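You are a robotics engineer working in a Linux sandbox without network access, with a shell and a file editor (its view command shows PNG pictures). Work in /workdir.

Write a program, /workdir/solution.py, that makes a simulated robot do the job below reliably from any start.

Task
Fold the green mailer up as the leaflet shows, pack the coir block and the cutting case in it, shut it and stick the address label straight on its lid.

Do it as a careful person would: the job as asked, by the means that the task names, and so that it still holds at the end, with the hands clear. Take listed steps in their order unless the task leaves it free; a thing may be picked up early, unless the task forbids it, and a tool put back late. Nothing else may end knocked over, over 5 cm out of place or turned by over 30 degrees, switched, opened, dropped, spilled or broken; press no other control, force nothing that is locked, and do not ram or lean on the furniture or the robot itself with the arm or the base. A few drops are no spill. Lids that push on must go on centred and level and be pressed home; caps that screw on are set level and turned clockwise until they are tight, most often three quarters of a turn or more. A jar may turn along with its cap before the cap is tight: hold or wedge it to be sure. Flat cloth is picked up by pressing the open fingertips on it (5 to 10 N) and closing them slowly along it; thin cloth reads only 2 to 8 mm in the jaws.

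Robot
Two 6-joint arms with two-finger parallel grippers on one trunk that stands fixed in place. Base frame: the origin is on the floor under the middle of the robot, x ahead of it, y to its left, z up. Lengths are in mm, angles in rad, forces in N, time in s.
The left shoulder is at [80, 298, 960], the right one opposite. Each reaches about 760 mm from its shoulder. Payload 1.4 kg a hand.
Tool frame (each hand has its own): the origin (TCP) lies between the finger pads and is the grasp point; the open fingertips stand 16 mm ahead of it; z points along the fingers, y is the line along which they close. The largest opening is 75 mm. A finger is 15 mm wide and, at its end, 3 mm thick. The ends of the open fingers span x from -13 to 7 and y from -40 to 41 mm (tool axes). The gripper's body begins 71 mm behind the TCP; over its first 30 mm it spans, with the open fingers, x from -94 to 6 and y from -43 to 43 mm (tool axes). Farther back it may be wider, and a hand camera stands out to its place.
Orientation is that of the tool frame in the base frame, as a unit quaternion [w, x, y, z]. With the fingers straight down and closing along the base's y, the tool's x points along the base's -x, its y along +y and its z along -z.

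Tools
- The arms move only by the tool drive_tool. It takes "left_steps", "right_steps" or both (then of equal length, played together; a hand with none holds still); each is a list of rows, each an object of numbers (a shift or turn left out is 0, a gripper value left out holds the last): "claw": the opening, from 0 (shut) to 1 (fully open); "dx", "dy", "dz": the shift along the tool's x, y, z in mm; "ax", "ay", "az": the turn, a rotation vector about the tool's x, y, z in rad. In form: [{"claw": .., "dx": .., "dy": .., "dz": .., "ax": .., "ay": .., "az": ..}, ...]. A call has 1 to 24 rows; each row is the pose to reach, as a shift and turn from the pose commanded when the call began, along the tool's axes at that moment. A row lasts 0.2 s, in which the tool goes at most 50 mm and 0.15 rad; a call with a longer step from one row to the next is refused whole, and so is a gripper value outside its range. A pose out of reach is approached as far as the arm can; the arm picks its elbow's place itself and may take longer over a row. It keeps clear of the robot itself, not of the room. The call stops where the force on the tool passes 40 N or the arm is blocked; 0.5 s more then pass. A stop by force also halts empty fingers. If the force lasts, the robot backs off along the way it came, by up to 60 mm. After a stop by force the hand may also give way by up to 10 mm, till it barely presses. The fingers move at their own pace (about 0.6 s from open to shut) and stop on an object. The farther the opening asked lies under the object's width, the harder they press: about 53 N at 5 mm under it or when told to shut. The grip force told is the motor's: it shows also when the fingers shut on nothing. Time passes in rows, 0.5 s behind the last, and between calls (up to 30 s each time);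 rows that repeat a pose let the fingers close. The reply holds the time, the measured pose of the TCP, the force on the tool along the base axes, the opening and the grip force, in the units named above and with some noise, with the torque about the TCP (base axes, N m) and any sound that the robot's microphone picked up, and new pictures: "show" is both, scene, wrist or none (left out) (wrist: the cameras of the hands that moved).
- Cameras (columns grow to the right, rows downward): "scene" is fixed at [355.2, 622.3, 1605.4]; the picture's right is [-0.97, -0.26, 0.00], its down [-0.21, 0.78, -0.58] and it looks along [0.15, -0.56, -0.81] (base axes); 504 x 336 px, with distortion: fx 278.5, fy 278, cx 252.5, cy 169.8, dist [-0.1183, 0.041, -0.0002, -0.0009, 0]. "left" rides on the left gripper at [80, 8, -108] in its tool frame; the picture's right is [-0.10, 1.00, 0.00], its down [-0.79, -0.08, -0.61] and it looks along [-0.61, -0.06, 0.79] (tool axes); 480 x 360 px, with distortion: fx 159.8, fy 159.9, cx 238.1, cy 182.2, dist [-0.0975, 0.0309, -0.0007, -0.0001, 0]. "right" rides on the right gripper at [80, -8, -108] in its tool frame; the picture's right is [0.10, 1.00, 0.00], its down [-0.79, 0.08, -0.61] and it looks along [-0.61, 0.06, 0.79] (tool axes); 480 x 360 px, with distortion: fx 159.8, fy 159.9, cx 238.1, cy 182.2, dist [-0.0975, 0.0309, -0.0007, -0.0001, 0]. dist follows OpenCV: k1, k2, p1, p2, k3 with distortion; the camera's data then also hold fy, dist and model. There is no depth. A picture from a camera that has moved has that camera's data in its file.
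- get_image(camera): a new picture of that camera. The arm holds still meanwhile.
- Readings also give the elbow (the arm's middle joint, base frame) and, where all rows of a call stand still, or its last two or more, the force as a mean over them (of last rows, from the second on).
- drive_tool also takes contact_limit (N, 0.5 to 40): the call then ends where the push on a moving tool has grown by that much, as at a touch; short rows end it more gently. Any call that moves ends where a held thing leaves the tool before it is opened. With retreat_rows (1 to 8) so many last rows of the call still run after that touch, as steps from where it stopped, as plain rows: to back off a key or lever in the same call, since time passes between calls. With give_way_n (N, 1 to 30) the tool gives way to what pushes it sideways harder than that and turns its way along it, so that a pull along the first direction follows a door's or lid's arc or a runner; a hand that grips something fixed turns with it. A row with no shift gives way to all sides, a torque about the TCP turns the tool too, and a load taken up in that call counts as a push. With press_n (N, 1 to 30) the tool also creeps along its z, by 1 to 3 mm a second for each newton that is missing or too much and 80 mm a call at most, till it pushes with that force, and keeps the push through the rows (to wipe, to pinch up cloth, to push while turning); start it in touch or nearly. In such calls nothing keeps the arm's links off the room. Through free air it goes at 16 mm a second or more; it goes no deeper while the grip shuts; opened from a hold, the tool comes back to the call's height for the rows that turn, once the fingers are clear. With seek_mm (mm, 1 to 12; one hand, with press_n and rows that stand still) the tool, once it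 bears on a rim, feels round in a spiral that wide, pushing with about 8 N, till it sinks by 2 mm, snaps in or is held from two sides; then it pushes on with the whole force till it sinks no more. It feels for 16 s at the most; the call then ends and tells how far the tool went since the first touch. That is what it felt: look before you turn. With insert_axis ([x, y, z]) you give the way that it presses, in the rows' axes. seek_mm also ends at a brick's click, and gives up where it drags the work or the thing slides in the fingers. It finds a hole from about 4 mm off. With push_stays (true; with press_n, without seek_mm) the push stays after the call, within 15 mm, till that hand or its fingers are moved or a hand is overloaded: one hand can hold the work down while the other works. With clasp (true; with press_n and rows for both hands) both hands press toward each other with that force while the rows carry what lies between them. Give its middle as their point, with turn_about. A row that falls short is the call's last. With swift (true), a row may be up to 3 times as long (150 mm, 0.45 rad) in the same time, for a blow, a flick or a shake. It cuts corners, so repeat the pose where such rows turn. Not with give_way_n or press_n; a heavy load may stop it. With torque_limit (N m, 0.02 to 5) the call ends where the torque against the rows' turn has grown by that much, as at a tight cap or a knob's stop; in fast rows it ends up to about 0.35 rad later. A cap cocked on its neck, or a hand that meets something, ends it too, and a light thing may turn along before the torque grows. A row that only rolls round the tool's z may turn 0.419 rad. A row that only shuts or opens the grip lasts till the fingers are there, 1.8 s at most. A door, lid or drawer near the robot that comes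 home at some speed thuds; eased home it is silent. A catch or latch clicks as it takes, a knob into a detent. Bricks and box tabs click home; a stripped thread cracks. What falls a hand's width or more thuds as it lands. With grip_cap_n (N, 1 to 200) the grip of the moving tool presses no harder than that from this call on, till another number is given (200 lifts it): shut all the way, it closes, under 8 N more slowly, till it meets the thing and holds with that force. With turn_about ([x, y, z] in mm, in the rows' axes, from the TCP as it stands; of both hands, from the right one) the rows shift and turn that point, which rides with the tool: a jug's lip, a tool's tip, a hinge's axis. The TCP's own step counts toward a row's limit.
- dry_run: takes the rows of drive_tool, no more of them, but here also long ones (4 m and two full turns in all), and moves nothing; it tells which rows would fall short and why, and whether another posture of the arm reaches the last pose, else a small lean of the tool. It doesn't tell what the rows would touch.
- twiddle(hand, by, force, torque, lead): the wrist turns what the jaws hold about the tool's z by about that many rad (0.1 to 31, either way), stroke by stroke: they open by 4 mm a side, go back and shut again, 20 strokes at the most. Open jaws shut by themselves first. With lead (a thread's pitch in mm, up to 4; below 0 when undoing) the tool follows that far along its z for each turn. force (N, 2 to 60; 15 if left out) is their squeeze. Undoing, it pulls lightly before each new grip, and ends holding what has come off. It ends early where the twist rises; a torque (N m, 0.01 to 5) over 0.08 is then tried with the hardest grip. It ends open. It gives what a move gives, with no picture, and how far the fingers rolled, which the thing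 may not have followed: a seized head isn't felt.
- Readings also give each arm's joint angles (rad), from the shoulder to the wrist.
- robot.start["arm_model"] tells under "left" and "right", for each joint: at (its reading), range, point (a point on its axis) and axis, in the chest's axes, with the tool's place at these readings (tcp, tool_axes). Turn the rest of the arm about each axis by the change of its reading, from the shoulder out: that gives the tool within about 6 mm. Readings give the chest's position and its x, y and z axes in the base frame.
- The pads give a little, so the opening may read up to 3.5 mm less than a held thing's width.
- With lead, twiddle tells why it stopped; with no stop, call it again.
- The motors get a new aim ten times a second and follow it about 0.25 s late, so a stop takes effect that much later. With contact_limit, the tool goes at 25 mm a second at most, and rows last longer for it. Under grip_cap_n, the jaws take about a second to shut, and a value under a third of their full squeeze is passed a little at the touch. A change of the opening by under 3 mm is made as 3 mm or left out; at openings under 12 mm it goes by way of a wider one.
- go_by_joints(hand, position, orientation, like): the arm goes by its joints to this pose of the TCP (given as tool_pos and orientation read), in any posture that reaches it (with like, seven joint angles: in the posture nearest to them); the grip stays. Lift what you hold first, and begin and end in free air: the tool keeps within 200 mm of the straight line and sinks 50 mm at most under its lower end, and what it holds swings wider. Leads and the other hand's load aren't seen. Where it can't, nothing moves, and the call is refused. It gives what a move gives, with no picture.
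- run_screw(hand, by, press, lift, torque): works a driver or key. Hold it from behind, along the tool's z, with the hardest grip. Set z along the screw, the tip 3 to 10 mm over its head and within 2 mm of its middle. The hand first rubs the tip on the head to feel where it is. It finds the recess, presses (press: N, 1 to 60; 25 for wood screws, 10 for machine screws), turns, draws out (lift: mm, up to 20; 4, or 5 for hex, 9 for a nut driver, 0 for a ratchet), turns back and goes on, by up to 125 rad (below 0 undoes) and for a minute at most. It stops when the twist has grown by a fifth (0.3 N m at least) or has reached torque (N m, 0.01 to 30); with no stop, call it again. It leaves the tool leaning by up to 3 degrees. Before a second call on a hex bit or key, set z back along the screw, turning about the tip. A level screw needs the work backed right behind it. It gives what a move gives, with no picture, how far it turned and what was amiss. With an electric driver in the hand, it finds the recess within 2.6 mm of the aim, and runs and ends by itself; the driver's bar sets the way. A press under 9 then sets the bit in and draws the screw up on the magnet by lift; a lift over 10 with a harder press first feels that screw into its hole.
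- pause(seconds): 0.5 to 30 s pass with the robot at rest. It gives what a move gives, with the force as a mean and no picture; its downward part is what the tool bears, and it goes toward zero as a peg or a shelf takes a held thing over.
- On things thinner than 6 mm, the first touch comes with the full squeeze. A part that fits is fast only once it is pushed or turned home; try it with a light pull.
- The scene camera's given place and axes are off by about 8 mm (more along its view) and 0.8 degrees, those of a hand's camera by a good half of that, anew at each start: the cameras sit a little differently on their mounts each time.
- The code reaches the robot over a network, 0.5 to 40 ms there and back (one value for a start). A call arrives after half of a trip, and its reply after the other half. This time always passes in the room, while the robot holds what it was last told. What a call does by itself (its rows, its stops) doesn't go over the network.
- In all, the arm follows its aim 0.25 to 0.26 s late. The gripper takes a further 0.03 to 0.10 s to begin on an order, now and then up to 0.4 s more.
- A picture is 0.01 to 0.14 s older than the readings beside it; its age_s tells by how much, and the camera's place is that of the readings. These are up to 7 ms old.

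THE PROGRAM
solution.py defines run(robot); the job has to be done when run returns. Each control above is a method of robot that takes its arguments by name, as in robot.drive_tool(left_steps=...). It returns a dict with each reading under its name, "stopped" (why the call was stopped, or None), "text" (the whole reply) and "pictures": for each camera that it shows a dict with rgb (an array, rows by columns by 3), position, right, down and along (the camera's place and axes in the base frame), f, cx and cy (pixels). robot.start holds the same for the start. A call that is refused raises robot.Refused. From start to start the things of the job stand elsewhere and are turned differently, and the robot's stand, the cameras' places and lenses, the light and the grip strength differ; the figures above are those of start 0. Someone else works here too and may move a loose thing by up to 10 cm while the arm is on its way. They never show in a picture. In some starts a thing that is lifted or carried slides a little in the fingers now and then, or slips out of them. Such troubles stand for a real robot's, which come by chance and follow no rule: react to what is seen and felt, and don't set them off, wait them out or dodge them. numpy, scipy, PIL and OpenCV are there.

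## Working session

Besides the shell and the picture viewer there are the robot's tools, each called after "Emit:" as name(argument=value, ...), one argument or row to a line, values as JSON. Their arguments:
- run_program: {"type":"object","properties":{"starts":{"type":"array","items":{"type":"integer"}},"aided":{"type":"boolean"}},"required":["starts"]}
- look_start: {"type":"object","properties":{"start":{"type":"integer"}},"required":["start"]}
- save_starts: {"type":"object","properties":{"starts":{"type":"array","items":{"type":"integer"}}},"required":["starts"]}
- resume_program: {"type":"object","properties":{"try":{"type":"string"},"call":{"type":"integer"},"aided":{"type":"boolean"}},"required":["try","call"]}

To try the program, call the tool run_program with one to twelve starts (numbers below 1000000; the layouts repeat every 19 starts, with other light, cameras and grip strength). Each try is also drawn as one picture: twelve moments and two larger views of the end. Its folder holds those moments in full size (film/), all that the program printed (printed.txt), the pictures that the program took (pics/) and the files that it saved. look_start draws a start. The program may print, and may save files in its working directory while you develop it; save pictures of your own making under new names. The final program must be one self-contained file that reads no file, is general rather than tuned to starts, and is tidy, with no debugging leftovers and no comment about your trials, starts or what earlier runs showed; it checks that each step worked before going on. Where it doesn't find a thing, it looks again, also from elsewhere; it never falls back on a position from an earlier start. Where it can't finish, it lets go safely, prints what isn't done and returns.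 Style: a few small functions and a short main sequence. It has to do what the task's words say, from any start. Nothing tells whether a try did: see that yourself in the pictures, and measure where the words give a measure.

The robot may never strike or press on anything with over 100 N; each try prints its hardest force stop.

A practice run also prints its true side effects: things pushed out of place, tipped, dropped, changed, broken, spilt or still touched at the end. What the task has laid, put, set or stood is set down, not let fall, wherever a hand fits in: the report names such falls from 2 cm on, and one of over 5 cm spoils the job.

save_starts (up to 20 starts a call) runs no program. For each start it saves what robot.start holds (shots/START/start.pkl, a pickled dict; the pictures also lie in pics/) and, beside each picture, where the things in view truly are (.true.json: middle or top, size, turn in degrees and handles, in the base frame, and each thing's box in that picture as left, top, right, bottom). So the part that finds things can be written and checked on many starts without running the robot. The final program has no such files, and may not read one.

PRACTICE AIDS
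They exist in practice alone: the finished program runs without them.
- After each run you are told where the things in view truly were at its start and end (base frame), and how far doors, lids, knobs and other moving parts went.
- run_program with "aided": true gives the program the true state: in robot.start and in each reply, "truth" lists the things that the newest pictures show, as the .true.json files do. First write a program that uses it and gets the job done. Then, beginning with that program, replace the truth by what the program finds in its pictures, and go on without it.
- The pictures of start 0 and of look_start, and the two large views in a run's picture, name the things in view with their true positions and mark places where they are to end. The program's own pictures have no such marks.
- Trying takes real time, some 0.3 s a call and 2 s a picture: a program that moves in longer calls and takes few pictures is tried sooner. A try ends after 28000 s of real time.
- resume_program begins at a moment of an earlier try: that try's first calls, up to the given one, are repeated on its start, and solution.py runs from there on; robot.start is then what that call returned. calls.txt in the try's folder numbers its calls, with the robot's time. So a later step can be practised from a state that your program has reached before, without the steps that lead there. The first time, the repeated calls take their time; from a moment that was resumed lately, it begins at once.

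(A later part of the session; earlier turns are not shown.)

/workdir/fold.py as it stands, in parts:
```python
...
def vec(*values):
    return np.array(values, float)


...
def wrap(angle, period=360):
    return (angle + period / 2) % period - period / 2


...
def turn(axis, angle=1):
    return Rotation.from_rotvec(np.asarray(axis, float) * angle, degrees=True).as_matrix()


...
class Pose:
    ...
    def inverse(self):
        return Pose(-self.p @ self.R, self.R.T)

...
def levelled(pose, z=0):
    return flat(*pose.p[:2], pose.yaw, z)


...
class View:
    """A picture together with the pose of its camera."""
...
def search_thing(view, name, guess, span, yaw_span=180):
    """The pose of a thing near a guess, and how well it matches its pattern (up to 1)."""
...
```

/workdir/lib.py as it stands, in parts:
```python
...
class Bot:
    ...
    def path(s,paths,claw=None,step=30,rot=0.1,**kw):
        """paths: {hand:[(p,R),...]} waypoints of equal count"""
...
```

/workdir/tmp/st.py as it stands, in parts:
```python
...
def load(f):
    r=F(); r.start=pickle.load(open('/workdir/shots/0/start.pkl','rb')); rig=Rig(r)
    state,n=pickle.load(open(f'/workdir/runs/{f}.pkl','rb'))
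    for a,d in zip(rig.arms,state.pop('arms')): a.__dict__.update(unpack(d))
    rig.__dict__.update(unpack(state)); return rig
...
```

Emit:
resume_program(
  try="098_start25",
  call=293,
  aided=true,
)

```text
start 25: the program ran to its end; ended at 665 s after 39 calls; force stops 0; side effects: swap box lid is still touched; swap box left dust is still touched; picture: runs/099_start25/film.png
truly, at the start (base frame, mm): green mailer middle [459.0, 78.0, 736.0], turned -75.0 degrees; coir block middle [420.0, 384.0, 743.0], turned 107.0 degrees; green mailer inside top [463.0, 79.0, 738.0], turned -75.0 degrees; cutting case middle [588.0, 373.0, 743.0], turned -63.0 degrees; address label middle [423.0, -266.0, 810.0], turned -103.0 degrees; green mailer right front ear middle [412.0, -54.0, 736.0], turned to -0.0 degrees (shut 90.0, open 0.0); green mailer left inner wall middle [409.0, 261.0, 736.0], turned to -0.0 degrees (shut 90.0, open 0.0); green mailer left wall top middle [417.0, 231.0, 736.0], turned to -0.0 degrees (shut 90.0, open 0.0); green mailer left front ear middle [352.0, 168.0, 736.0], turned to -0.0 degrees (shut 90.0, open 0.0); green mailer left outer wall middle [426.0, 199.0, 736.0], turned to -0.0 degrees (shut 90.0, open 0.0); green mailer front wall middle [381.0, 57.0, 736.0], turned to 0.0 degrees (shut 90.0, open 0.0); green mailer right outer wall middle [492.0, -43.0, 736.0], turned to -0.0 degrees (shut 90.0, open 0.0); green mailer right wall top middle [501.0, -75.0, 736.0], turned to -0.0 degrees (shut 90.0, open 0.0); green mailer right inner wall middle [509.0, -106.0, 736.0], turned to -0.0 degrees (shut 90.0, open 0.0); label feeder middle [470.0, -277.0, 772.0], turned -103.0 degrees; green mailer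 left back ear middle [505.0, 210.0, 736.0], turned to 0.0 degrees (shut 90.0, open 0.0)
truly, at the end (base frame, mm): green mailer middle [439.0, -13.0, 736.0], turned -90.0 degrees; coir block middle [439.0, -22.0, 746.0], turned 90.0 degrees; green mailer inside top [443.0, -13.0, 738.0], turned -90.0 degrees; cutting case middle [440.0, -22.0, 763.0], turned -90.0 degrees; address label middle [423.0, -266.0, 810.0], turned -103.0 degrees; green mailer left lid wing middle [489.0, 50.0, 846.0], turned to 172.0 degrees (shut 90.0, open 0.0); green mailer lid middle [491.0, -13.0, 845.0], turned to -1.4 degrees (shut 90.0, open 0.0); green mailer left wall top middle [440.0, 80.0, 796.0], turned to 85.8 degrees (shut 90.0, open 0.0); green mailer left inner wall middle [440.0, 76.0, 767.0], turned to 93.4 degrees (shut 90.0, open 0.0); green mailer left outer wall middle [440.0, 83.0, 766.0], turned to 89.5 degrees (shut 90.0, open 0.0); green mailer back wall middle [490.0, -13.0, 766.0], turned to 90.2 degrees (shut 90.0, open 0.0); green mailer tuck flap middle [493.0, -13.0, 921.0], turned to -1.1 degrees (shut 90.0, open 0.0); green mailer front wall middle [387.0, -13.0, 766.0], turned to 89.5 degrees (shut 90.0, open 0.0); green mailer right lid wing middle [469.0, -97.0, 846.0], turned to 92.6 degrees (shut 90.0, open 0.0); green mailer right wall top middle [438.0, -106.0, 796.0], turned to 89.0 degrees (shut 90.0, open 0.0); green mailer right inner wall middle [438.0, -102.0, 767.0], turned to 90.3 degrees (shut 90.0, open 0.0)
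truly, parts that move: green mailer right front ear turns from 90 (shut) to 0 (open) degrees: -0 at the start, -30.1 to 150.8 on the way, 89.4 at the end; green mailer left inner wall turns from 90 (shut) to 0 (open) degrees: -0 at the start, -4.1 to 110.2 on the way, 93.4 at the end; green mailer left wall top turns from 90 (shut) to 0 (open) degrees: -0 at the start, -4.2 to 99.4 on the way, 85.8 at the end; green mailer left front ear turns from 90 (shut) to 0 (open) degrees: -0 at the start, -30.1 to 155.1 on the way, 89.4 at the end; green mailer left outer wall turns from 90 (shut) to 0 (open) degrees: -0 at the start, -4.9 to 90.4 on the way, 89.5 at the end; green mailer front wall turns from 90 (shut) to 0 (open) degrees: 0 at the start, 0 to 149.3 on the way, 89.5 at the end; green mailer right outer wall turns from 90 (shut) to 0 (open) degrees: -0 at the start, -0.5 to 90.4 on the way, 89.5 at the end; green mailer right wall top turns from 90 (shut) to 0 (open) degrees: -0 at the start, -0 to 98.6 on the way, 89 at the end
```

```bash
cd /workdir; ./ll 099 | cut -c1-190; echo; sed -n '/===== fold_right_side/,$p' runs/098_start26/log.txt | cut -c1-420 | head -40
```

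```text
resume 098_start25/fold_wings
===== fold_wings call 293 683s
295 LOOK take_lid r 0.92/142 [444 -5 0] -1.7 tilt [0.4 0.3] err [3.6 2.7] 1.2 front:90/89 back:90/89
296 take_lid r [54 -60 108] d [-1 1 -1] | coir[0 -9 12] cutt[1 -9 29] Linner:94 lid:-3 @[441 -7] -2.9
297 pinch r [54 -60 108] d [-3 1 -3] w 2.1 | coir[0 -9 11] cutt[0 -9 28] Linner:94 @[441 -7] -2.3
298 take_lid r [52 -60 108] d [0 1 -2] w 2.1 | coir[1 -9 12] cutt[1 -9 29] Linner:94 @[441 -7] -2.9
299 let_go l [-52 92 95] d [-1 -1 0] | coir[0 -9 12] cutt[0 -9 29] Linner:93 @[441 -7] -2.3
300 fold_wing r [52 -60 108] d [-2 1 -4] w 2.1 | coir[0 -9 11] cutt[0 -9 28] Linner:93 @[441 -7] -2.3
303 LOOK fold_wing l 0.90/147 [441 -5 1] -1.6 tilt [-0.3 0.2] err [0.4 2.9] 0.7 front:90/? back:90/90 lid:-4/-0
304 fold_wing l [76 115 108] d [-1 -2 -3] | coir[1 -9 11] cutt[1 -9 28] @[441 -7] -2.9
305 fold_wing l [48 116 108] d [-10 -7 -4] | coir[1 -8 11] cutt[3 -8 28] Lwing:41 Linner:93 @[433 -9] 0.0
306 fold_wing l [46 65 108] d [-6 0 -2] | coir[2 -9 11] cutt[3 -9 28] Lwing:132 Linner:93 @[434 -8] -1.1
307 fold_wing l [53 52 108] d [-5 0 -4] w 6.4 | coir[0 -8 12] cutt[1 -8 29] Lwing:172 Linner:93 @[436 -8] -2.3
 pause coir[0 -9 11] cutt[1 -9 28] Lwing:172 Linner:93 @[436 -8] -2.3
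 pause coir[0 -9 11] cutt[1 -9 28] Lwing:172 Linner:93 @[436 -8] -2.3
 pause coir[0 -9 11] cutt[1 -9 28] Lwing:172 Linner:93 @[436 -8] -2.3
314 pinch l [53 52 108] d [-5 0 -4] w 6.4 | coir[0 -9 11] cutt[1 -9 28] Lwing:172 Linner:93 @[436 -8] -1.7
315 let_go r [52 -127 160] d [-1 -1 -2] | coir[1 -9 12] cutt[2 -9 29] Lwing:172 Linner:93 @[442 -10] -0.6
316 fold_wing l [53 52 108] d [-3 0 -7] w 6.2 | coir[0 -8 11] cutt[2 -8 28] Lwing:172 Linner:93 @[442 -11] 0.0
318 LOOK fold_wing r 0.88/142 [443 -8 -1] 0.4 tilt [0.6 0.1] err [1.7 2.7] 0.4 front:90/90 back:90/90 lid:-3/-1 Lwing:172/172
319 fold_wing r [75 -115 108] d [-1 1 1] | coir[0 -8 11] cutt[2 -8 28] Lwing:172 Linner:93 @[442 -11] 0.0
320 fold_wing r [47 -116 108] d [-16 7 -4] | coir[1 -8 11] cutt[2 -9 28] Lwing:172 Rwing:54 Linner:93 @[437 -10] -2.3
321 fold_wing r [45 -65 108] d [-4 -1 -1] | coir[1 -9 11] cutt[2 -9 28] Lwing:172 Rwing:133 Linner:93 @[439 -11] -0.6
322 fold_wing r [46 -52 108] d [-2 -5 -2] | coir[0 -8 11] cutt[2 -8 28] Lwing:172 Rwing:156 Linner:93 @[440 -12] 0.0
 pause coir[0 -8 11] cutt[2 -8 28] Rwing:156 Lwing:172 Linner:93 @[440 -12] 0.0
 pause coir[0 -8 11] cutt[2 -8 28] Rwing:156 Lwing:172 Linner:93 @[440 -12] 0.0
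 pause coir[0 -8 11] cutt[2 -8 28] Rwing:156 Lwing:172 Linner:93 @[440 -12] 0.0
329 let_go r [46 -107 151] d [1 -2 -1] | coir[0 -9 11] cutt[1 -9 28] Lwing:172 Rwing:93 Linner:93 @[439 -13] -0.6
 options 0.94/116 0.77/101 0.78/100 0.93/115 0.94/116
331 LOOK review r 0.94/116 [441 -10 -2] 0.0 tilt [-0.7 0. ] err [2.2 2.9] 0.6 front:90/90 back:90/90 Lwing:172/172 Rwing:96/93
===== shut_lid call 332 806s
end 332 806s

===== fold_right_side call 176 475s
177 set_back l [ 48  50 181] d [ 0 -2  1] w 2.2 
179 LOOK roll_side r 0.94/214 [455 119  -3] 23.1 tilt [-0.3 -0.2] err [2.4 0.6] -0.4 front:87/? back:90/88 lid:2/4 Lfear:-11/? Rfear:88/88 Rbear:89/?
180 raise_side l [ 48  76 213] d [ 0  3 -3] w 2.2 
181 raise_side r [  -5 -200   10] d [-2  3 -3] 
182 raise_side l [ 48  50 181] d [3 3 4] w 2.2 
183 raise_side l [ 48  50 181] d [3 4 2] w 2.2 
   options 0.85/169 0.76/166
184 LOOK raise_side r 0.85/169 [450 124   0] 24.2 tilt [0.3 0.1] err [0.2 0.1] -0.1 front:87/? back:88/87 lid:4/3 Lfear:-11/? Rfear:88/88 Rbear:90/92 Router:9/8 Rtop:5/4 Rinner:4/4
185 set_back l [ 48  50 181] d [4 4 2] w 2.2 
186 raise_side r [  -5 -109  107] d [-1  6 -1] 
187 raise_side r [  5 -93  83] d [-10   7  -9] 
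188 raise_side r [ 26 -88  55] d [ -9   6 -11] 
   options 0.92/133 0.62/108
189 LOOK roll_side r 0.92/133 [453 120   2] 24.5 tilt [-0.1  0.2] err [ 3.4 -2.3] -0.3 front:86/86 back:88/87 lid:3/4 Lfear:-11/? Rfear:88/90 Rbear:90/92 Router:92/90 Rtop:75/99 Rinner:35/20
190 roll_side r [ 26 -88  31] d [-5  5 -4] w 27.7 
191 lock_side r [ 26 -90  22] d [1 6 4] 
192 lock_side r [ 26 -92  30] d [2 0 0] w 8.4 
193 lock_side r [ 26 -92  30] d [1 0 0] w 9.2 
194 lock_side r [ 26 -92  11] d [ 3  0 15] w 9.5 
195 !! heard: click
195 lock_side r [ 26 -92  11] d [3 1 7] w 9.5 
196 lock_side r [ 26 -92  11] d [ 0  1 -3] w 9.5 
197 !! stopped in row 2 (right hand): the arm was blocked; the commanded pose is now the measured one left_tool_pos [471.2, 199.8, 930.3] left_contact_force [0.3, 0.1, 0.0] left_joint angles [0.007, 0.239, 0.0, 1.95, 0.37, 0.756, -0.908] right_tool_pos [507.6, 48.2, 761.0] right_contact_force [0.2, 0.6, 0.3] right_joint angles [0.695, 0.929, 0.0, 1.552, -0.119, 1.728, 0.164]
198 !! stopped in row 3 (right hand): the arm was blocked; the commanded pose is now the measured one left_tool_pos [471.1, 199.8, 930.5] left_contact_force [1.1, -0.6, 0.2] left_joint angles [0.007, 0.237, 0.0, 1.951, 0.367, 0.757, -0.906] right_tool_pos [508.1, 48.6, 761.2] right_contact_force [-0.2, 0.3, 0.7] right_joint angles [0.695, 0.929, 0.0, 1.552, -0.124, 1.726, 0.164]
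TROUBLE stopped in row 3 (right hand): the arm was blocked; the commanded pose is now the measured one fold_right_side:1478 fold_side:1455 lock_side:1414 go:668 move:665 play:647
199 withdraw l [ 52  52 185] d [-2  1 -3] 
200 withdraw r [ 30 -91  11] d [-1 -1 -1] 
201 withdraw l [ 50 110 225] d [-1  1 -3] 
202 withdraw r [-19 -92  61] d [-6  1 -7] 
   searched 0.02 4 -> 0.17 23
   searched 0.15 21 -> 0.15 28
   searched 0.0 0 -> 0.13 30
   searched 0.13 29 -> 0.43 50
TROUBLE the mailer was not seen review:1983
211 withdraw l [-110  150  190] d [ 0 -2  1] 
212 withdraw r [-110 -150  190] d [ 2  2 -4] 
213 !! heard: thud
213 withdraw l [-122  168  257] d [-1  1  1] 
214 withdraw r [-122 -168  257] d [-1 -1 -3] 
```

```bash
cd /workdir && cat > tmp/jumps.py <<'EOF'
import pickle,numpy as np,sys,glob
n=0
for f in sorted(glob.glob("/workdir/runs/*/data.pkl")):
  try: D=pickle.load(open(f,'rb'))
  except Exception as e: continue
  last=None; seen=0
  for s in D['shots']:
    T=s[5]
    if s[4] is None or not isinstance(s[4],tuple): continue
    p,R=s[4][1],s[4][2]; yaw=np.degrees(np.arctan2(R[1,0],R[0,0]))
    o={k:(((np.array(T[k]['centre'])-p)@R),(T[k]['yaw']-yaw)%180-90) for k in T if k in('coir block','cutting case') and np.linalg.norm(T[k]['centre']-p)<90}
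    if 'cutting case' in o:
      seen+=1
      if last:
        d={k:o[k][0]-last[1][k][0] for k in o if k in last[1]}
        if max(np.linalg.norm(v[:2]) for v in d.values())>3.5:
          print(f.split('/')[3],last[0],'->',s[0],s[9][:22] if len(s)>9 else '',{k[:4]:v.round().astype(int).tolist() for k,v in d.items()},'yaw before',{k[:4]:round(v[1]) for k,v in last[1].items()},'after',{k[:4]:round(v[1]) for k,v in o.items()})
      last=(s[0],o)
  if seen: n+=1
print(n,'runs')
EOF
python3 tmp/jumps.py | cut -c1-220
```

```text
Traceback (most recent call last):
  File "/workdir/tmp/jumps.py", line 7, in <module>
    for s in D['shots']:
             ~^^^^^^^^^
TypeError: tuple indices must be integers or slices, not str
```

```bash
cd /workdir && sed -i 's/^  last=None; seen=0/  if not isinstance(D,dict): continue\n  last=None; seen=0/' tmp/jumps.py && python3 tmp/jumps.py | cut -c1-220
```

```text
077_start1 334 -> 346 look<_look {'coir': [3, -6, 0], 'cutt': [7, 26, 0]} yaw before {'coir': 1, 'cutt': 0} after {'coir': 3, 'cutt': 0}
078_start1 311 -> 317 look<_look {'cutt': [-12, 8, 1]} yaw before {'cutt': -1} after {'coir': -4, 'cutt': -11}
078_start1 345 -> 357 look<_look {'cutt': [1, 5, 11]} yaw before {'cutt': -10} after {'cutt': -12}
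079_start1 311 -> 317 look<_look {'cutt': [-14, 9, 1]} yaw before {'cutt': 0} after {'coir': -5, 'cutt': -11}
081_start1 365 -> 376 look<_look {'coir': [0, -9, 0], 'cutt': [1, -10, 0]} yaw before {'coir': -5, 'cutt': -11} after {'coir': -7, 'cutt': -13}
089_start3 303 -> 314 look<_look {'coir': [-5, 4, 23], 'cutt': [-5, 6, 22]} yaw before {'coir': 2, 'cutt': -4} after {'coir': 1, 'cutt': -4}
089_start3 314 -> 322 look<_look {'coir': [1, 0, -22], 'cutt': [-8, -12, -21]} yaw before {'coir': 1, 'cutt': -4} after {'coir': 0, 'cutt': -6}
089_start4 302 -> 308 look<_look {'coir': [-1, -1, 1], 'cutt': [-1, 4, 2]} yaw before {'coir': 0, 'cutt': -2} after {'coir': -1, 'cutt': -6}
089_start5 272 -> 278 look<_look {'coir': [-5, 1, 1], 'cutt': [-13, 7, 1]} yaw before {'coir': 1, 'cutt': -1} after {'coir': -2, 'cutt': -10}
089_start6 271 -> 277 look<_look {'coir': [-1, 1, 1], 'cutt': [-3, 2, 1]} yaw before {'coir': 0, 'cutt': -1} after {'coir': 0, 'cutt': -4}
089_start6 306 -> 314 look<_look {'coir': [4, 1, 0], 'cutt': [5, 2, 0]} yaw before {'coir': 0, 'cutt': -2} after {'coir': 1, 'cutt': -1}
090_start5 272 -> 284 look<_look {'coir': [-3, 0, 0], 'cutt': [1, -23, 0]} yaw before {'coir': 4, 'cutt': 3} after {'coir': 4, 'cutt': 1}
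091_start0 310 -> 316 look<_look {'coir': [-2, 1, 1], 'cutt': [-6, 3, 1]} yaw before {'coir': 0, 'cutt': -2} after {'coir': -1, 'cutt': -7}
091_start1 340 -> 346 look<_look {'coir': [-11, 6, 1], 'cutt': [-17, 16, 1]} yaw before {'coir': 0, 'cutt': 0} after {'coir': -8, 'cutt': -11}
091_start10 298 -> 304 look<_look {'coir': [-6, 3, 1], 'cutt': [-17, 12, 0]} yaw before {'coir': 1, 'cutt': 0} after {'coir': -3, 'cutt': -11}
091_start10 343 -> 352 look<_look {'coir': [13, 2, 0], 'cutt': [-11, 3, -1]} yaw before {'coir': -4, 'cutt': -10} after {'coir': -1, 'cutt': -1}
091_start11 289 -> 295 look<_look {'coir': [-5, 1, 1], 'cutt': [-10, 5, 1]} yaw before {'coir': 0, 'cutt': 0} after {'coir': -2, 'cutt': -7}
091_start11 364 -> 377 find_thing<take_label {'coir': [1, -13, 0], 'cutt': [1, -17, 0]} yaw before {'coir': -3, 'cutt': -7} after {'coir': -3, 'cutt': -5}
091_start11 400 -> 410 look<_look {'coir': [-12, -21, 18], 'cutt': [-29, -4, 3]} yaw before {'coir': -3, 'cutt': -6} after {'coir': 0, 'cutt': 1}
091_start13 294 -> 300 look<_look {'coir': [-7, 2, 1], 'cutt': [-15, 11, 1]} yaw before {'coir': 1, 'cutt': -1} after {'coir': -3, 'cutt': -11}
091_start13 339 -> 348 look<_look {'coir': [8, 2, 0], 'cutt': [-17, 3, 0]} yaw before {'coir': -4, 'cutt': -11} after {'coir': 0, 'cutt': 0}
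091_start14 311 -> 317 look<_look {'coir': [-5, 3, 1], 'cutt': [-12, 7, 1]} yaw before {'coir': 0, 'cutt': 0} after {'coir': -3, 'cutt': -8}
091_start14 376 -> 389 look<_look {'coir': [-2, 2, 0], 'cutt': [-3, 3, 0]} yaw before {'coir': -4, 'cutt': -8} after {'coir': -6, 'cutt': -9}
091_start16 293 -> 299 look<_look {'coir': [-6, 3, 1], 'cutt': [-14, 8, 1]} yaw before {'coir': 0, 'cutt': 1} after {'coir': -4, 'cutt': -10}
091_start18 295 -> 301 look<_look {'coir': [-3, 2, 1], 'cutt': [-11, 6, 1]} yaw before {'coir': 1, 'cutt': 0} after {'coir': -2, 'cutt': -8}
091_start9 279 -> 285 look<_look {'coir': [-2, 0, 1], 'cutt': [-5, 2, 1]} yaw before {'coir': 0, 'cutt': 0} after {'coir': -2, 'cutt': -5}
091_start9 358 -> 370 look<_look {'coir': [-2, 2, 0], 'cutt': [-2, 3, 0]} yaw before {'coir': -4, 'cutt': -7} after {'coir': -4, 'cutt': -7}
092_start13 294 -> 301 look<_look {'coir': [-9, 5, 1], 'cutt': [-16, 15, 1]} yaw before {'coir': 1, 'cutt': -1} after {'coir': -5, 'cutt': -11}
093_start10 298 -> 305 look<_look {'coir': [-12, 9, 1], 'cutt': [-18, 20, 0]} yaw before {'coir': 1, 'cutt': 0} after {'coir': -6, 'cutt': -9}
093_start10 305 -> 313 look<_look {'coir': [-1, 0, -1], 'cutt': [-1, -5, 0]} yaw before {'coir': -6, 'cutt': -9} after {'coir': -6, 'cutt': -8}
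093_start10 359 -> 368 look<_look {'coir': [2, 0, 13], 'cutt': [6, 1, 12]} yaw before {'coir': -7, 'cutt': -7} after {'coir': -7, 'cutt': -7}
093_start10 368 -> 376 look<_look {'coir': [-3, 2, -13], 'cutt': [-6, 2, -12]} yaw before {'coir': -7, 'cutt': -7} after {'coir': -7, 'cutt': -8}
094_start13 297 -> 302 rep<exp {'cutt': [-15, 7, -1]} yaw before {'cutt': 0} after {'cutt': -9}
094_start13 320 -> 328 rep<exp {'cutt': [-6, 9, -3]} yaw before {'coir': -3, 'cutt': -9} after {'cutt': -9}
094_start13 336 -> 348 rep<exp {'coir': [-2, 5, 0], 'cutt': [3, 10, -1]} yaw before {'coir': -6, 'cutt': -9} after {'coir': -7, 'cutt': -1}
098_start25 313 -> 321 look<_look {'coir': [0, -10, 0], 'cutt': [-1, 29, 0]} yaw before {'coir': 1, 'cutt': 1} after {'coir': 0, 'cutt': 0}
098_start25 358 -> 371 look<_look {'coir': [-6, 1, 0], 'cutt': [-8, -5, 0]} yaw before {'coir': 0, 'cutt': 0} after {'coir': 1, 'cutt': 2}
098_start28 354 -> 364 look<_look {'cutt': [33, 0, 8]} yaw before {'cutt': -2} after {'cutt': 0}
098_start28 364 -> 372 look<_look {'cutt': [-12, 2, -8]} yaw before {'cutt': 0} after {'coir': 0, 'cutt': -1}
098_start28 396 -> 409 look<_look {'coir': [-2, -3, 0], 'cutt': [-5, -3, 0]} yaw before {'coir': -2, 'cutt': -3} after {'coir': -2, 'cutt': -3}
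098_start33 389 -> 399 look<_look {'coir': [0, 7, 0], 'cutt': [-1, -14, 0]} yaw before {'coir': 0, 'cutt': -1} after {'coir': 0, 'cutt': -1}
098_start33 421 -> 430 look<_look {'coir': [0, 4, -2], 'cutt': [1, -2, 1]} yaw before {'coir': 0, 'cutt': 0} after {'coir': 0, 'cutt': 0}
098_start33 446 -> 462 look<_look {'coir': [-1, 0, 0], 'cutt': [-2, 3, -7]} yaw before {'coir': 0, 'cutt': 0} after {'coir': 1, 'cutt': 1}
36 runs
```

```bash
cd /workdir && echo "## 20"; sed -n '/===== fold_wings/,/===== shut_lid/p' runs/098_start20/log.txt | grep -E "options|LOOK review|TROUBLE" | sed -E 's/(front|back|[LR](fear|bear|outer|top|inner)):[-0-9]+\/[-0-9?]+ ?//g' | cut -c1-170; echo "## 23"; grep -E "THING|TROUBLE|===== (pack|clear|crease|turn)|table" runs/098_start23/log.txt | cut -c1-150 | head -50; echo "## 33"; grep -B6 -A3 "TROUBLE a pose" runs/098_start33/log.txt | cut -c1-300; grep -B4 -A12 "TROUBLE the coir" runs/098_start33/log.txt | cut -c1-140; echo "## 34"; grep -B12 -A8 "TROUBLE no free" runs/098_start34/log.txt | cut -c1-160
```

```text
## 20
   options 0.93/99 0.94/119 0.93/119 0.93/99 0.93/99
342 LOOK review r 0.94/119 [429  -5  -2] -0.6 tilt [-0.3  0.1] err [1.1 2.3] 0.6 Lwing:172/172 Rwing:27/30
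TROUBLE the right wing did not stay in fold_wings:1682
   options 0.91/117 0.91/117 0.91/118 0.79/83 0.80/84
351 LOOK review l 0.91/118 [439  -4   0] -1.0 tilt [-0.1  0.3] err [ 2.8 -1.2] 0.2 Lwing:103/104 Rwing:29/?
   options 0.94/119 0.93/117 0.94/118 0.92/114 0.85/106
352 LOOK review l 0.94/119 [439  -4   1] -1.0 tilt [0.  0.3] err [ 2.9 -1.2] 0.1 Lwing:103/104 Rwing:30/?
   options 0.96/101 0.94/120 0.93/119 0.94/101 0.94/101
379 LOOK review r 0.94/120 [441  -2  -3] 1.4 tilt [-0.4  0.2] err [0.8 2.1] 0.8 Lwing:172/172 Rwing:19/24
TROUBLE the right wing did not stay in fold_wings:1682
   options 0.90/113 0.90/113 0.67/87 0.73/75 0.68/66
388 LOOK review l 0.90/113 [446   0   1] 1.8 tilt [-0.   0.2] err [ 2.5 -1.3] 0.1 Lwing:103/104 Rwing:22/?
   options 0.90/112 0.90/112 0.90/112 0.86/106 0.89/102
389 LOOK review l 0.90/112 [447   0   1] 1.9 tilt [0.  0.1] err [ 2.8 -1.4] 0.2 Lwing:103/104 Rwing:23/?
   options 0.93/99 0.93/119 0.94/119 0.93/99 0.93/99
416 LOOK review r 0.94/119 [445   1  -2] 4.1 tilt [-0.1  0.2] err [0.1 1.7] 0.7 flap:-3/-0 Lwing:172/172 Rwing:22/24
TROUBLE the right wing did not stay in fold_wings:1682
   options 0.93/114 0.93/114 0.77/99 0.71/64 0.70/64
425 LOOK review l 0.93/114 [452   4   1] 4.4 tilt [-0.   0.1] err [ 2.3 -1.1] 0.4 flap:-3/-0 Lwing:103/104 Rwing:22/?
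   options 0.93/113 0.93/114 0.93/114 0.93/115 0.89/102
426 LOOK review l 0.93/115 [452   5   1] 4.8 tilt [ 0.4 -0.1] err [ 2.3 -0.8] 0.8 lid:-5/-2 flap:-3/-0 Lwing:103/104 Rwing:28/?
   options 0.94/99 0.95/120 0.94/120 0.94/99 0.94/99
453 LOOK review r 0.95/120 [454   5  -3] 7.0 tilt [-0.1 -0. ] err [0.5 2.3] 0.7 flap:-4/-0 Lwing:172/172 Rwing:21/24
TROUBLE the right wing did not stay in fold_wings:1682
   options 0.90/110 0.91/110 0.90/109 0.66/86 0.70/66
462 LOOK review l 0.91/110 [460   8   1] 7.1 tilt [0. 0.] err [ 2.2 -0.8] 0.2 lid:-3/-2 flap:-4/-0 Lwing:103/104 Rwing:24/?
   options 0.89/110 0.89/110 0.89/110 0.90/111 0.89/104
463 LOOK review l 0.90/111 [460   9   0] 7.6 tilt [ 0.6 -0.3] err [ 2.6 -0.5] 0.7 lid:-6/-2 flap:-4/-0 Lwing:103/104 Rwing:31/?
   options 0.92/114 0.78/102 0.79/101 0.92/114 0.92/114
490 LOOK review r 0.92/114 [462   7  -2] 10.4 tilt [-0.4  0. ] err [-0.   1.7] 0.7 flap:-4/-0 Lwing:172/172 Rwing:95/84
## 23
table 335 660
52 THING label [ 377. -252.] -10 0.71 err [-0.6 -2.2] -1.8
===== clear_table call 53 112s
55 THING coir block [415. 476.] 130 0.86 err [0.4 5.6] 0.3
57 THING cutting case [576. 418.] 164 0.67 err [1.6 5.4] 1.5
59 THING coir block [411. 479.] 130 0.85 err [-3.6  8.6] 0.3
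72 THING cutting case [581. 417.] 164 0.67 err [7. 4.] 1.5
===== crease_walls call 83 174s
===== turn_for_packing call 270 717s
===== pack_block call 273 731s
275 THING packed coir block [365. 200.] -73 0.01 err [ -17.3 -294.4] 17.1
277 THING coir block [398. 507.] -87 0.36 err [  1.8 -60.4] 2.2
279 THING coir block [399. 505.] 93 0.4 err [  3.4 -62. ] 2.2
281 THING coir block [545. 221.] 75 0.0 err [ 149.4 -346. ] -16.1
283 THING coir block [395. 505.] -89 0.44 err [ -0.8 -61.6] -0.2
285 THING coir block [392. 237.] -7 0.0 err [  -4.  -330.2] -8.0
TROUBLE the coir block was not found pack_block:1573 pack:1563 fetch:1541 hover:961 find_thing:928
293 THING packed coir block [364. 216.] 125 0.02 err [ -32.  -350.7] 34.3
295 THING coir block [397. 507.] 92 0.36 err [  1.2 -60.4] 1.4
297 THING coir block [541. 215.] -98 0.0 err [ 144.6 -351.6] -8.7
299 THING coir block [396. 505.] 93 0.44 err [  0.4 -62.4] 2.2
301 THING coir block [434. 188.] -97 0.0 err [  38.2 -378.6] -7.9
303 THING coir block [400. 503.] -87 0.41 err [  3.6 -63.8] 2.0
TROUBLE the coir block was not found pack_block:1573 pack:1563 fetch:1541 hover:961 find_thing:928
311 THING packed coir block [367. 210.] 116 0.01 err [ -29.1 -357.3] 24.8
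313 THING coir block [397. 507.] -88 0.37 err [  1.2 -60. ] 0.9
315 THING coir block [395. 505.] -88 0.45 err [ -0.8 -62.4] 0.6
317 THING coir block [434. 200.] 83 0.0 err [  38. -367.] -8.3
319 THING coir block [399. 506.] 91 0.41 err [  2.6 -60.6] -0.2
321 THING coir block [564. 174.] -4 0.0 err [ 168.  -393.4] -5.5
TROUBLE the coir block was not found pack_block:1573 pack:1563 fetch:1541 hover:961 find_thing:928
329 THING packed coir block [364. 217.] 131 0.02 err [ -32.4 -349.5] 39.7
331 THING coir block [395. 578.] 91 0.68 err [-1.2 11.4] 0.3
334 THING coir block [394. 571.] -89 0.82 err [-2.2  4.4] 0.3
349 THING packed coir block [416. 166.] -10 0.88 err [-0.3  6.4] 0.4
===== pack_case call 349 845s
351 THING packed cutting case [445. 173.] 178 0.12 err [ -41.  -320.5] -1.7
353 THING cutting case [486. 498.] -90 0.62 err [-0.2  4. ] 0.4
368 THING packed cutting case [415. 169.] -11 0.68 err [0.2 8.7] -0.2
===== turn_for_shutting call 368 872s
427 THING label [ 377. -252.] -10 0.71 err [-1.  -1.6] -1.6
429 THING label [ 379. -248.] -8 0.71 err [1. 2.] 0.0
440 THING label on green [4. 8.] -2 0.78
442 THING label on green [6. 5.] -2 0.81
444 THING label on green [3. 1.] -1 0.94
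464 THING label on green [-2. -6.] 1 0.99
## 33
137 crease_walls r [-66 -60  62] d [ 2 -1  4] w 2.6 
138 lift_off l [ 72 -20  33] d [ 1  0 -2] 
139 crease_walls l [ 50 140 150] d [3 0 2] 
140 crease_walls r [-56 -60  31] d [14 -1  9] w 2.6 
141 crease_walls r [-73 -60  23] d [ 5 -4  7] w 2.6 
142 !! right hand out of reach, approached as far as the arm can: row 1 (row 1: the arm can't take that pose from this posture; short by 0.0 mm and 0.052 rad)
TROUBLE a pose was out of reach crease_walls:1208 let_go:1068 go:668 move:665 play:647
143 withdraw l [ 53 141 152] d [-2  4 -1] 
144 withdraw r [-67 -64  31] d [-10   4  -7] 
145 withdraw l [ 58 174 213] d [-2  4 -1] 
===== pack_block call 316 795s
319 LOOK look_inside l 0.91/126 [421 168  -1] -101.0 tilt [-0.6  0. ] err [-2.7  3.3] -0.6 front:90/89 back:90/? Lfear:90/89 Lbear:90/? Lout
319 THING packed coir block [369. 206.] -27 0.01 err [   3.4 -296.7] -28.0
321 THING coir block [366. 506.] -91 0.86 err [ 7.4 40.6] -1.5
TROUBLE the coir block is not in the hand pack_block:1573 pack:1563 fetch:1542 pick:981 check_held:969
326 withdraw l [-321 -118    4] d [-1 -2 -2] 
327 withdraw r [575  19 230] d [0 0 4] 
328 withdraw l [-321 -118   74] d [-1 -2  1] 
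329 withdraw r [578   7 299] d [ 0  0 -2] 
333 LOOK look_inside l 0.89/126 [422 169  -2] -100.8 tilt [-0.6  0.1] err [-1.4  3.5] -0.4 front:90/89 back:90/? Lfear:90/89 Lbear:90/? Lout
333 THING packed coir block [372. 214.] 161 0.01 err [  21.7 -202.5] -19.5
335 THING coir block [532. 545.] 86 0.18 err [182. 128.] -5.0
337 THING coir block [345. 420.] -90 0.89 err [-4.6  3. ] -1.0
339 THING coir block [351. 419.] -90 0.86 err [0.8 2.4] -1.0
347 fetch l [-1 -8 76] d [ 1 -2  1] w 49.7 
354 LOOK look_inside l 0.89/125 [420 169  -1] -100.8 tilt [-0.8  0.2] err [-3.8  4. ] -0.4 front:90/89 back:90/? Lfear:90/89 Lbear:90/? Lout
354 THING packed coir block [411. 172.] 169 0.89 err [-1.6  4.6] -0.8
## 34
362 LOOK lay_label l 0.81/86 [469 -20   5] 8.7 tilt [-0.4 -0.2] err [0.6 0.8] 0.1 front:90/89 back:90/91 lid:91/91 flap:88/88 Lfear:90/89 Lbear:90/90 Louter:90/
362 THING label on green [12. 13.] 13 0.93
   label seen [468. -17. 798.] 8.4 true [466.0, -20.0, 800.0] -82.0 2 box Lwing:103 lid:91 flap:88 front:89 back:91 Rwing:91 @[468 -21] 8.6
363 stick_label r [-26  45  62] d [1 0 1] 
364 stick_label l [ 22 -10 106] d [1 1 0] 
365 stick_label l [ 22 -10  57] d [-2  2  1] 
366 leave_label r [-26  45  64] d [1 0 1] 
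367 leave_label r [-25  60  65] d [ 3  5 10] 
368 leave_label r [-24  73  65] d [ 2  5 14] 
369 leave_label r [-23  90  86] d [-1  2 -2] 
===== smooth_label call 369 960s
370 lift_off l [ 22 -10  87] d [-2  1 -2] 
TROUBLE no free way for the right arm smooth_label:1916 rest:835 travel:673 travel_to_joints:681 find_route:799
372 withdraw l [ 40 110 150] d [-3  2 -3] 
373 withdraw r [-23  90  86] d [-1  2 -2] 
374 withdraw l [ 38 141 213] d [-1  2 -2] 
375 withdraw r [-76 131 107] d [-4 -1 -5] 
379 lift_off l [-73 435 259] d [-2  2 -2] 
382 smooth_label l [ 0 -1 76] d [-5  2 -9] 
383 smooth_label l [ 25 -39  76] d [ -6   2 -11] 
384 smooth_label l [25 37 76] d [-6  2 -5] 
```

```bash
cd /workdir && sed -n '/===== fold_wings/,/===== shut_lid/p' runs/098_start20/log.txt | grep -E "fold_wing [rl]" | sed -E 's/(front|back|[LR](fear|bear|outer|top|inner)):[-0-9]+\/[-0-9?]+ ?//g' | cut -c1-130 | awk '{printf "%s | ", $0} /LOOK/{print ""} END {print ""}' | sed 's/fold_wing //g; s/  */ /g' | cut -c1-420; for s in 22 23 25 28 30 33 34 36; do echo "## $s"; sed -n '/===== fold_wings/,/===== shut_lid/p' runs/098_start$s/log.txt | grep -E "fold_wing [rl]" | sed -E 's/(front|back|[LR](fear|bear|outer|top|inner)):[-0-9]+\/[-0-9?]+ ?//g; s/tilt \[[^]]*\]//' | grep -E "LOOK|11[0-9]  ?108| -?6[0-9]  ?108" | awk '{printf "%s | ", $0} END {print ""}' | sed 's/fold_wing //g; s/  */ /g' | cut -c1-520; done
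```

```text
321 r [ 52 -60 108] d [-1 0 -5] w 2.0 | 324 LOOK l 0.86/143 [429 -5 3] -1.9 tilt [-0.3 0.4] err [-0.7 -0.8] 1.0 lid:-4/-0 | 
325 l [ 76 115 108] d [-1 -2 -2] | 326 l [ 48 116 108] d [-10 -6 -4] | 327 l [ 46 65 108] d [-6 0 -2] | 328 l [ 53 52 108] d [-7 0 -4] w 11.3 | 332 l [ 53 52 108] d [-5 0 -6] w 6.4 | 334 LOOK r 0.81/117 [428 -5 0] -0.3 tilt [0.7 0.1] err [-0.7 1.2] 0.3 Lwing:172/172 | 
335 r [ 73 -115 108] d [-2 2 -1] | 336 r [ 45 -116 108] d [-23 9 -5] | 337 r [ 43 -65 108] d [2 2 1] | 338 r [ 44 -52 108] d [ 1 1 -2] | 359 r [ 52 -60 108] d [-2 0 -2] w 2.0 | 361 LOOK l 0.89/151 [436 -2 3] -0.7 tilt [-0.3 0.4] err [-0.3 -0.3] 0.4 Lwing:103/104 Rwing:33/5 | 
362 l [ 74 115 108] d [-1 -1 -2] | 363 l [ 47 116 108] d [-25 -13 -2] | 364 l [ 44 65 108] d [ 0 -1 1] | 365 l [ 51 52 108] d [-1 0 -1] w 6.7 | 369 l [ 51 52 108] d [ 0 0 -3] w 6.4 | 371 LOOK r 0.82/125 [441 -7 2] 2.2 tilt [0.1 0.4] err [ 0.8 -2.4] 1.6 Lwing:172/172 Rwing:26/16 | 
372 r [ 74 -115 108] d [-1 2 0] | 373 r [ 46 -116 108] d [-26 11 -5] | 374 r [ 44 -65 108] d [2 2 0] | 375 r [ 44 -52 108] d [-1 1 -2] | 396 r [ 51 -60 108] d [-1 0 -3] w 2.0 | 398 LOOK l 0.91/150 [444 1 2] 2.2 tilt [-0.1 0.4] err [-0.4 0. ] 0.5 flap:-3/-0 Lwing:103/104 Rwing:26/5 | 
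399 l [ 75 115 108] d [-2 -1 -4] | 400 l [ 47 116 108] d [-25 -14 -3] | 401 l [ 45 65 108] d [-1 0 0] | 402 l [ 52 52 108] d [-3 0 -3] w 6.7 | 406 l [ 52 52 108] d [-2 1 -5] w 6.4 | 408 LOOK r 0.66/102 [445 1 0] 3.8 tilt [0.3 0.3] err [-0.9 1.8] 0.4 flap:-3/-0 Lwing:172/172 Rwing:21/16 | 
409 r [ 74 -115 108] d [-1 1 0] | 410 r [ 46 -116 108] d [-25 9 -6] | 411 r [ 44 -65 108] d [2 2 0] | 412 r [ 45 -52 108] d [ 0 1 -2] | 433 r [ 52 -60 108] d [-1 2 -1] w 2.0 | 435 LOOK l 0.90/143 [452 5 2] 5.1 tilt [0.1 0.4] err [0.5 0.2] 0.5 flap:-5/-0 Lwing:103/104 Rwing:31/6 | 
436 l [ 74 115 108] d [-3 -1 -3] | 437 l [ 47 116 108] d [-25 -14 -2] | 438 l [ 44 65 108] d [-1 0 -1] | 439 l [ 51 52 108] d [-2 0 -2] w 6.7 | 443 l [ 51 52 108] d [-2 1 -4] w 6.4 | 445 LOOK r 0.69/104 [451 5 0] 6.9 tilt [0. 0.5] err [-1.9 1.1] 0.6 flap:-4/-0 Lwing:172/172 Rwing:22/16 | 
446 r [ 74 -115 108] d [-2 2 -4] | 447 r [ 46 -116 108] d [-24 9 -6] | 448 r [ 44 -65 108] d [3 2 2] | 449 r [ 45 -52 108] d [ 1 1 -1] | 470 r [ 51 -60 108] d [-1 1 -2] w 2.0 | 472 LOOK l 0.89/133 [459 10 2] 7.7 tilt [0. 0.2] err [0.4 1.1] 0.2 flap:-4/-0 Lwing:103/104 Rwing:28/5 | 
473 l [ 73 115 108] d [-1 -2 0] | 474 l [ 45 116 108] d [-26 -13 -2] | 475 l [ 43 65 108] d [-2 0 -2] | 476 l [ 50 52 108] d [-1 1 -3] w 6.4 | 480 l [ 50 52 108] d [-1 1 -5] w 6.1 | 482 LOOK r 0.70/92 [462 2 2] 11.4 tilt [-0.3 0.7] err [ 1.8 -4.9] 2.2 flap:-4/-0 Lwing:172/172 Rwing:29/16 | 
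483 r [ 73 -115 108] d [1 1 0] | 484 r [ 45 -116 108] d [-21 10 -4] | 485 r [ 43 -65 108] d [-4 -3 -3] | 486 r [ 44 -52 108] d [ 0 -8 -3] w 15.4 | 
## 22
310 r [ 51 -60 108] d [ 0 -1 -4] w 2.0 | 313 LOOK l 0.83/131 [443 -6 1] -1.6 err [-3.5 -4.5] 0.1 lid:-4/-0 | 314 l [ 76 115 108] d [-2 -2 -3] | 315 l [ 48 116 108] d [-10 -6 -3] | 316 l [ 46 65 108] d [-7 1 -3] | 323 LOOK r 0.81/142 [445 -6 0] 0.5 err [-1. -3.6] -0.0 lid:-4/-2 Lwing:172/172 | 324 r [ 76 -115 108] d [-1 0 -1] | 325 r [ 48 -116 108] d [-16 7 -6] | 326 r [ 46 -65 108] d [-2 1 -1] | 
## 23
381 r [ 51 -60 108] d [ 0 0 -4] w 2.2 | 384 LOOK l 0.84/136 [428 11 2] -1.8 err [-0.9 2.6] -0.1 lid:-3/0 | 385 l [ 75 115 108] d [-2 -1 -2] | 386 l [ 47 116 108] d [-9 -5 -5] | 387 l [ 45 65 108] d [-7 1 -3] | 394 LOOK r 0.83/145 [427 11 -1] -0.1 err [-0.3 4.5] -0.1 lid:-4/-2 Lwing:172/172 | 395 r [ 76 -115 108] d [-1 0 -2] | 396 r [ 48 -116 108] d [-15 8 -4] | 397 r [ 46 -65 108] d [-3 1 -1] | 
## 25
300 r [ 52 -60 108] d [-2 0 -4] w 2.1 | 303 LOOK l 0.89/142 [441 -4 1] -1.8 err [0.6 3.3] 0.5 lid:-3/-0 | 304 l [ 75 115 108] d [ 0 -2 -3] | 305 l [ 47 116 108] d [-11 -7 -3] | 306 l [ 45 65 108] d [-5 1 -4] | 313 LOOK r 0.91/138 [441 -6 -2] -0.1 err [1.5 3.5] 0.5 lid:-4/-2 Lwing:172/172 | 314 r [ 76 -115 108] d [-1 1 -1] | 315 r [ 48 -116 108] d [-14 6 -3] | 316 r [ 46 -65 108] d [-4 -1 -1] | 
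## 28
295 r [ 52 -60 108] d [-1 -1 -3] w 2.0 | 298 LOOK l 0.86/139 [439 9 1] -2.0 err [-1.3 1.3] -0.3 lid:-4/-0 | 299 l [ 76 115 108] d [-2 -3 -3] | 300 l [ 48 116 108] d [-6 -6 -4] | 301 l [ 46 65 108] d [-6 -1 -1] | 308 LOOK r 0.89/141 [440 10 0] -0.9 err [1.9 2.6] -0.9 lid:-5/-2 Lwing:172/172 | 309 r [ 77 -115 108] d [1 3 1] | 310 r [ 49 -116 108] d [-20 9 -5] | 311 r [ 47 -65 108] d [-4 1 1] | 
## 30
308 r [ 51 -60 108] d [-2 0 -5] w 2.1 | 311 LOOK l 0.90/143 [447 11 -1] 2.3 err [0. 1.7] -0.0 flap:-4/-1 | 312 l [ 74 115 108] d [-2 -2 -2] | 313 l [ 46 116 108] d [-12 -7 -4] | 314 l [ 44 65 108] d [-4 0 0] | 321 LOOK r 0.88/144 [445 9 1] 3.4 err [-0.4 1. ] -0.0 lid:-3/-1 flap:-4/-1 Lwing:172/172 | 322 r [ 75 -115 108] d [-3 2 0] | 323 r [ 47 -116 108] d [-14 8 -6] | 324 r [ 45 -65 108] d [-5 1 0] | 
## 33
386 r [ 51 -60 108] d [-1 0 -4] w 2.1 | 389 LOOK l 0.86/135 [432 14 -2] -1.2 err [-1.4 2.4] -0.0 | 390 l [ 73 115 108] d [ 0 -1 -2] | 391 l [ 45 116 108] d [-15 -8 -3] | 392 l [ 43 65 108] d [-4 3 -4] | 399 LOOK r 0.78/140 [434 13 1] 0.4 err [1. 3.1] -1.3 lid:-3/-1 flap:-4/-1 Lwing:172/172 | 400 r [ 75 -115 108] d [-1 0 -1] | 401 r [ 47 -116 108] d [-20 8 -5] | 402 r [ 45 -65 108] d [-4 0 1] | 
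## 34
299 r [ 52 -60 108] d [-1 1 -4] w 2.2 | 302 LOOK l 0.84/151 [445 12 -1] 2.8 err [1.1 2.7] 0.5 lid:-3/-0 | 303 l [ 75 115 108] d [-3 -1 -3] | 304 l [ 47 116 108] d [-14 -7 -6] | 305 l [ 45 65 108] d [-4 1 0] | 312 LOOK r 0.90/140 [448 7 0] 4.4 err [ 2. -0.2] -0.2 Lwing:172/172 | 313 r [ 75 -115 108] d [-1 2 5] | 314 r [ 47 -116 108] d [-13 9 -3] | 315 r [ 45 -65 108] d [-5 1 -2] | 
## 36
311 r [ 51 -60 108] d [-1 2 -5] w 2.2 | 314 LOOK l 0.88/137 [445 -5 0] -1.5 err [ 0.8 -1.6] 0.2 lid:-4/-0 | 315 l [ 76 115 108] d [-1 -2 -1] | 316 l [ 48 116 108] d [-10 -7 -3] | 317 l [ 46 65 108] d [-8 2 -4] | 324 LOOK r 0.90/145 [446 -11 1] 1.2 err [ 1.6 -3.6] 0.6 lid:-4/-2 Lwing:172/172 | 325 r [ 76 -115 108] d [1 3 1] | 326 r [ 48 -116 108] d [-13 6 -6] | 327 r [ 46 -65 108] d [-3 1 -1] | 
```

```bash
cd /workdir && cat > tmp/casechk.py <<'EOF'
import sys,pickle,numpy as np,cv2,glob
sys.path.insert(0,'/workdir')
from fold import *
ims=[]
for r in '20 22 23 25 28 30 33 34 36'.split():
    D=pickle.load(open(f'/workdir/runs/098_start{r}/data.pkl','rb'))
    S=[s for s in D['shots'] if s[1]=='right' and s[8].get('left wing',0)>150 and s[8].get('right wing',0)>60 and abs(s[8]['lid'])<10]
    s=S[0]; P=lambda t:Pose(t[1],t[2])
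    pic=dict(s[10],rgb=cv2.imread(f'/workdir/runs/098_start{r}/c{s[0]:03d}_right.jpg')[...,::-1]); v=View(pic,P(s[6])); frame=levelled(P(s[7]))
    place=Pose(vec(-1,-8,20),turn(Z,90))
    pose,score=search_thing(v,'packed cutting case',frame@place,40)
    t=P(s[4]).inverse(s[5]['cutting case']['centre']) if 'cutting case' in s[5] else None
    print(r,s[0],frame.inverse(pose.p).round(),round(wrap(pose.yaw-frame.yaw-90,180)),round(score,2),'true',t.round())
    ims.append(cv2.resize(pic['rgb'][...,::-1][0:200,120:360],None,fx=2,fy=2))
cv2.imwrite('/workdir/tmp/c.png',np.vstack([np.hstack(ims[i:i+3]) for i in (0,3,6)]))
EOF
python3 tmp/casechk.py
```

```text
20 342 [ -8. -10.  20.] 6 0.31 true [ 0. -9. 28.]
22 331 [ -8. -15.  20.] -10 0.23 true [  1. -11.  28.]
23 402 [ -6. -14.  20.] -8 0.3 true [ -0. -11.  28.]
25 321 [ 19. -13.  20.] -63 0.19 true [ 0. 21. 28.]
28 316 [ -9. -13.  20.] -7 0.28 true [ 0. -8. 28.]
30 329 [  0. -14.  20.] 0 0.39 true [ -0. -10.  28.]
33 407 [-30.   1.  20.] -84 0.32 true [ -1. -26.  28.]
34 320 [-10. -12.  20.] -5 0.23 true [-1. -9. 28.]
36 332 [ -3. -11.  20.] 0 0.24 true [ 0. -6. 28.]
```

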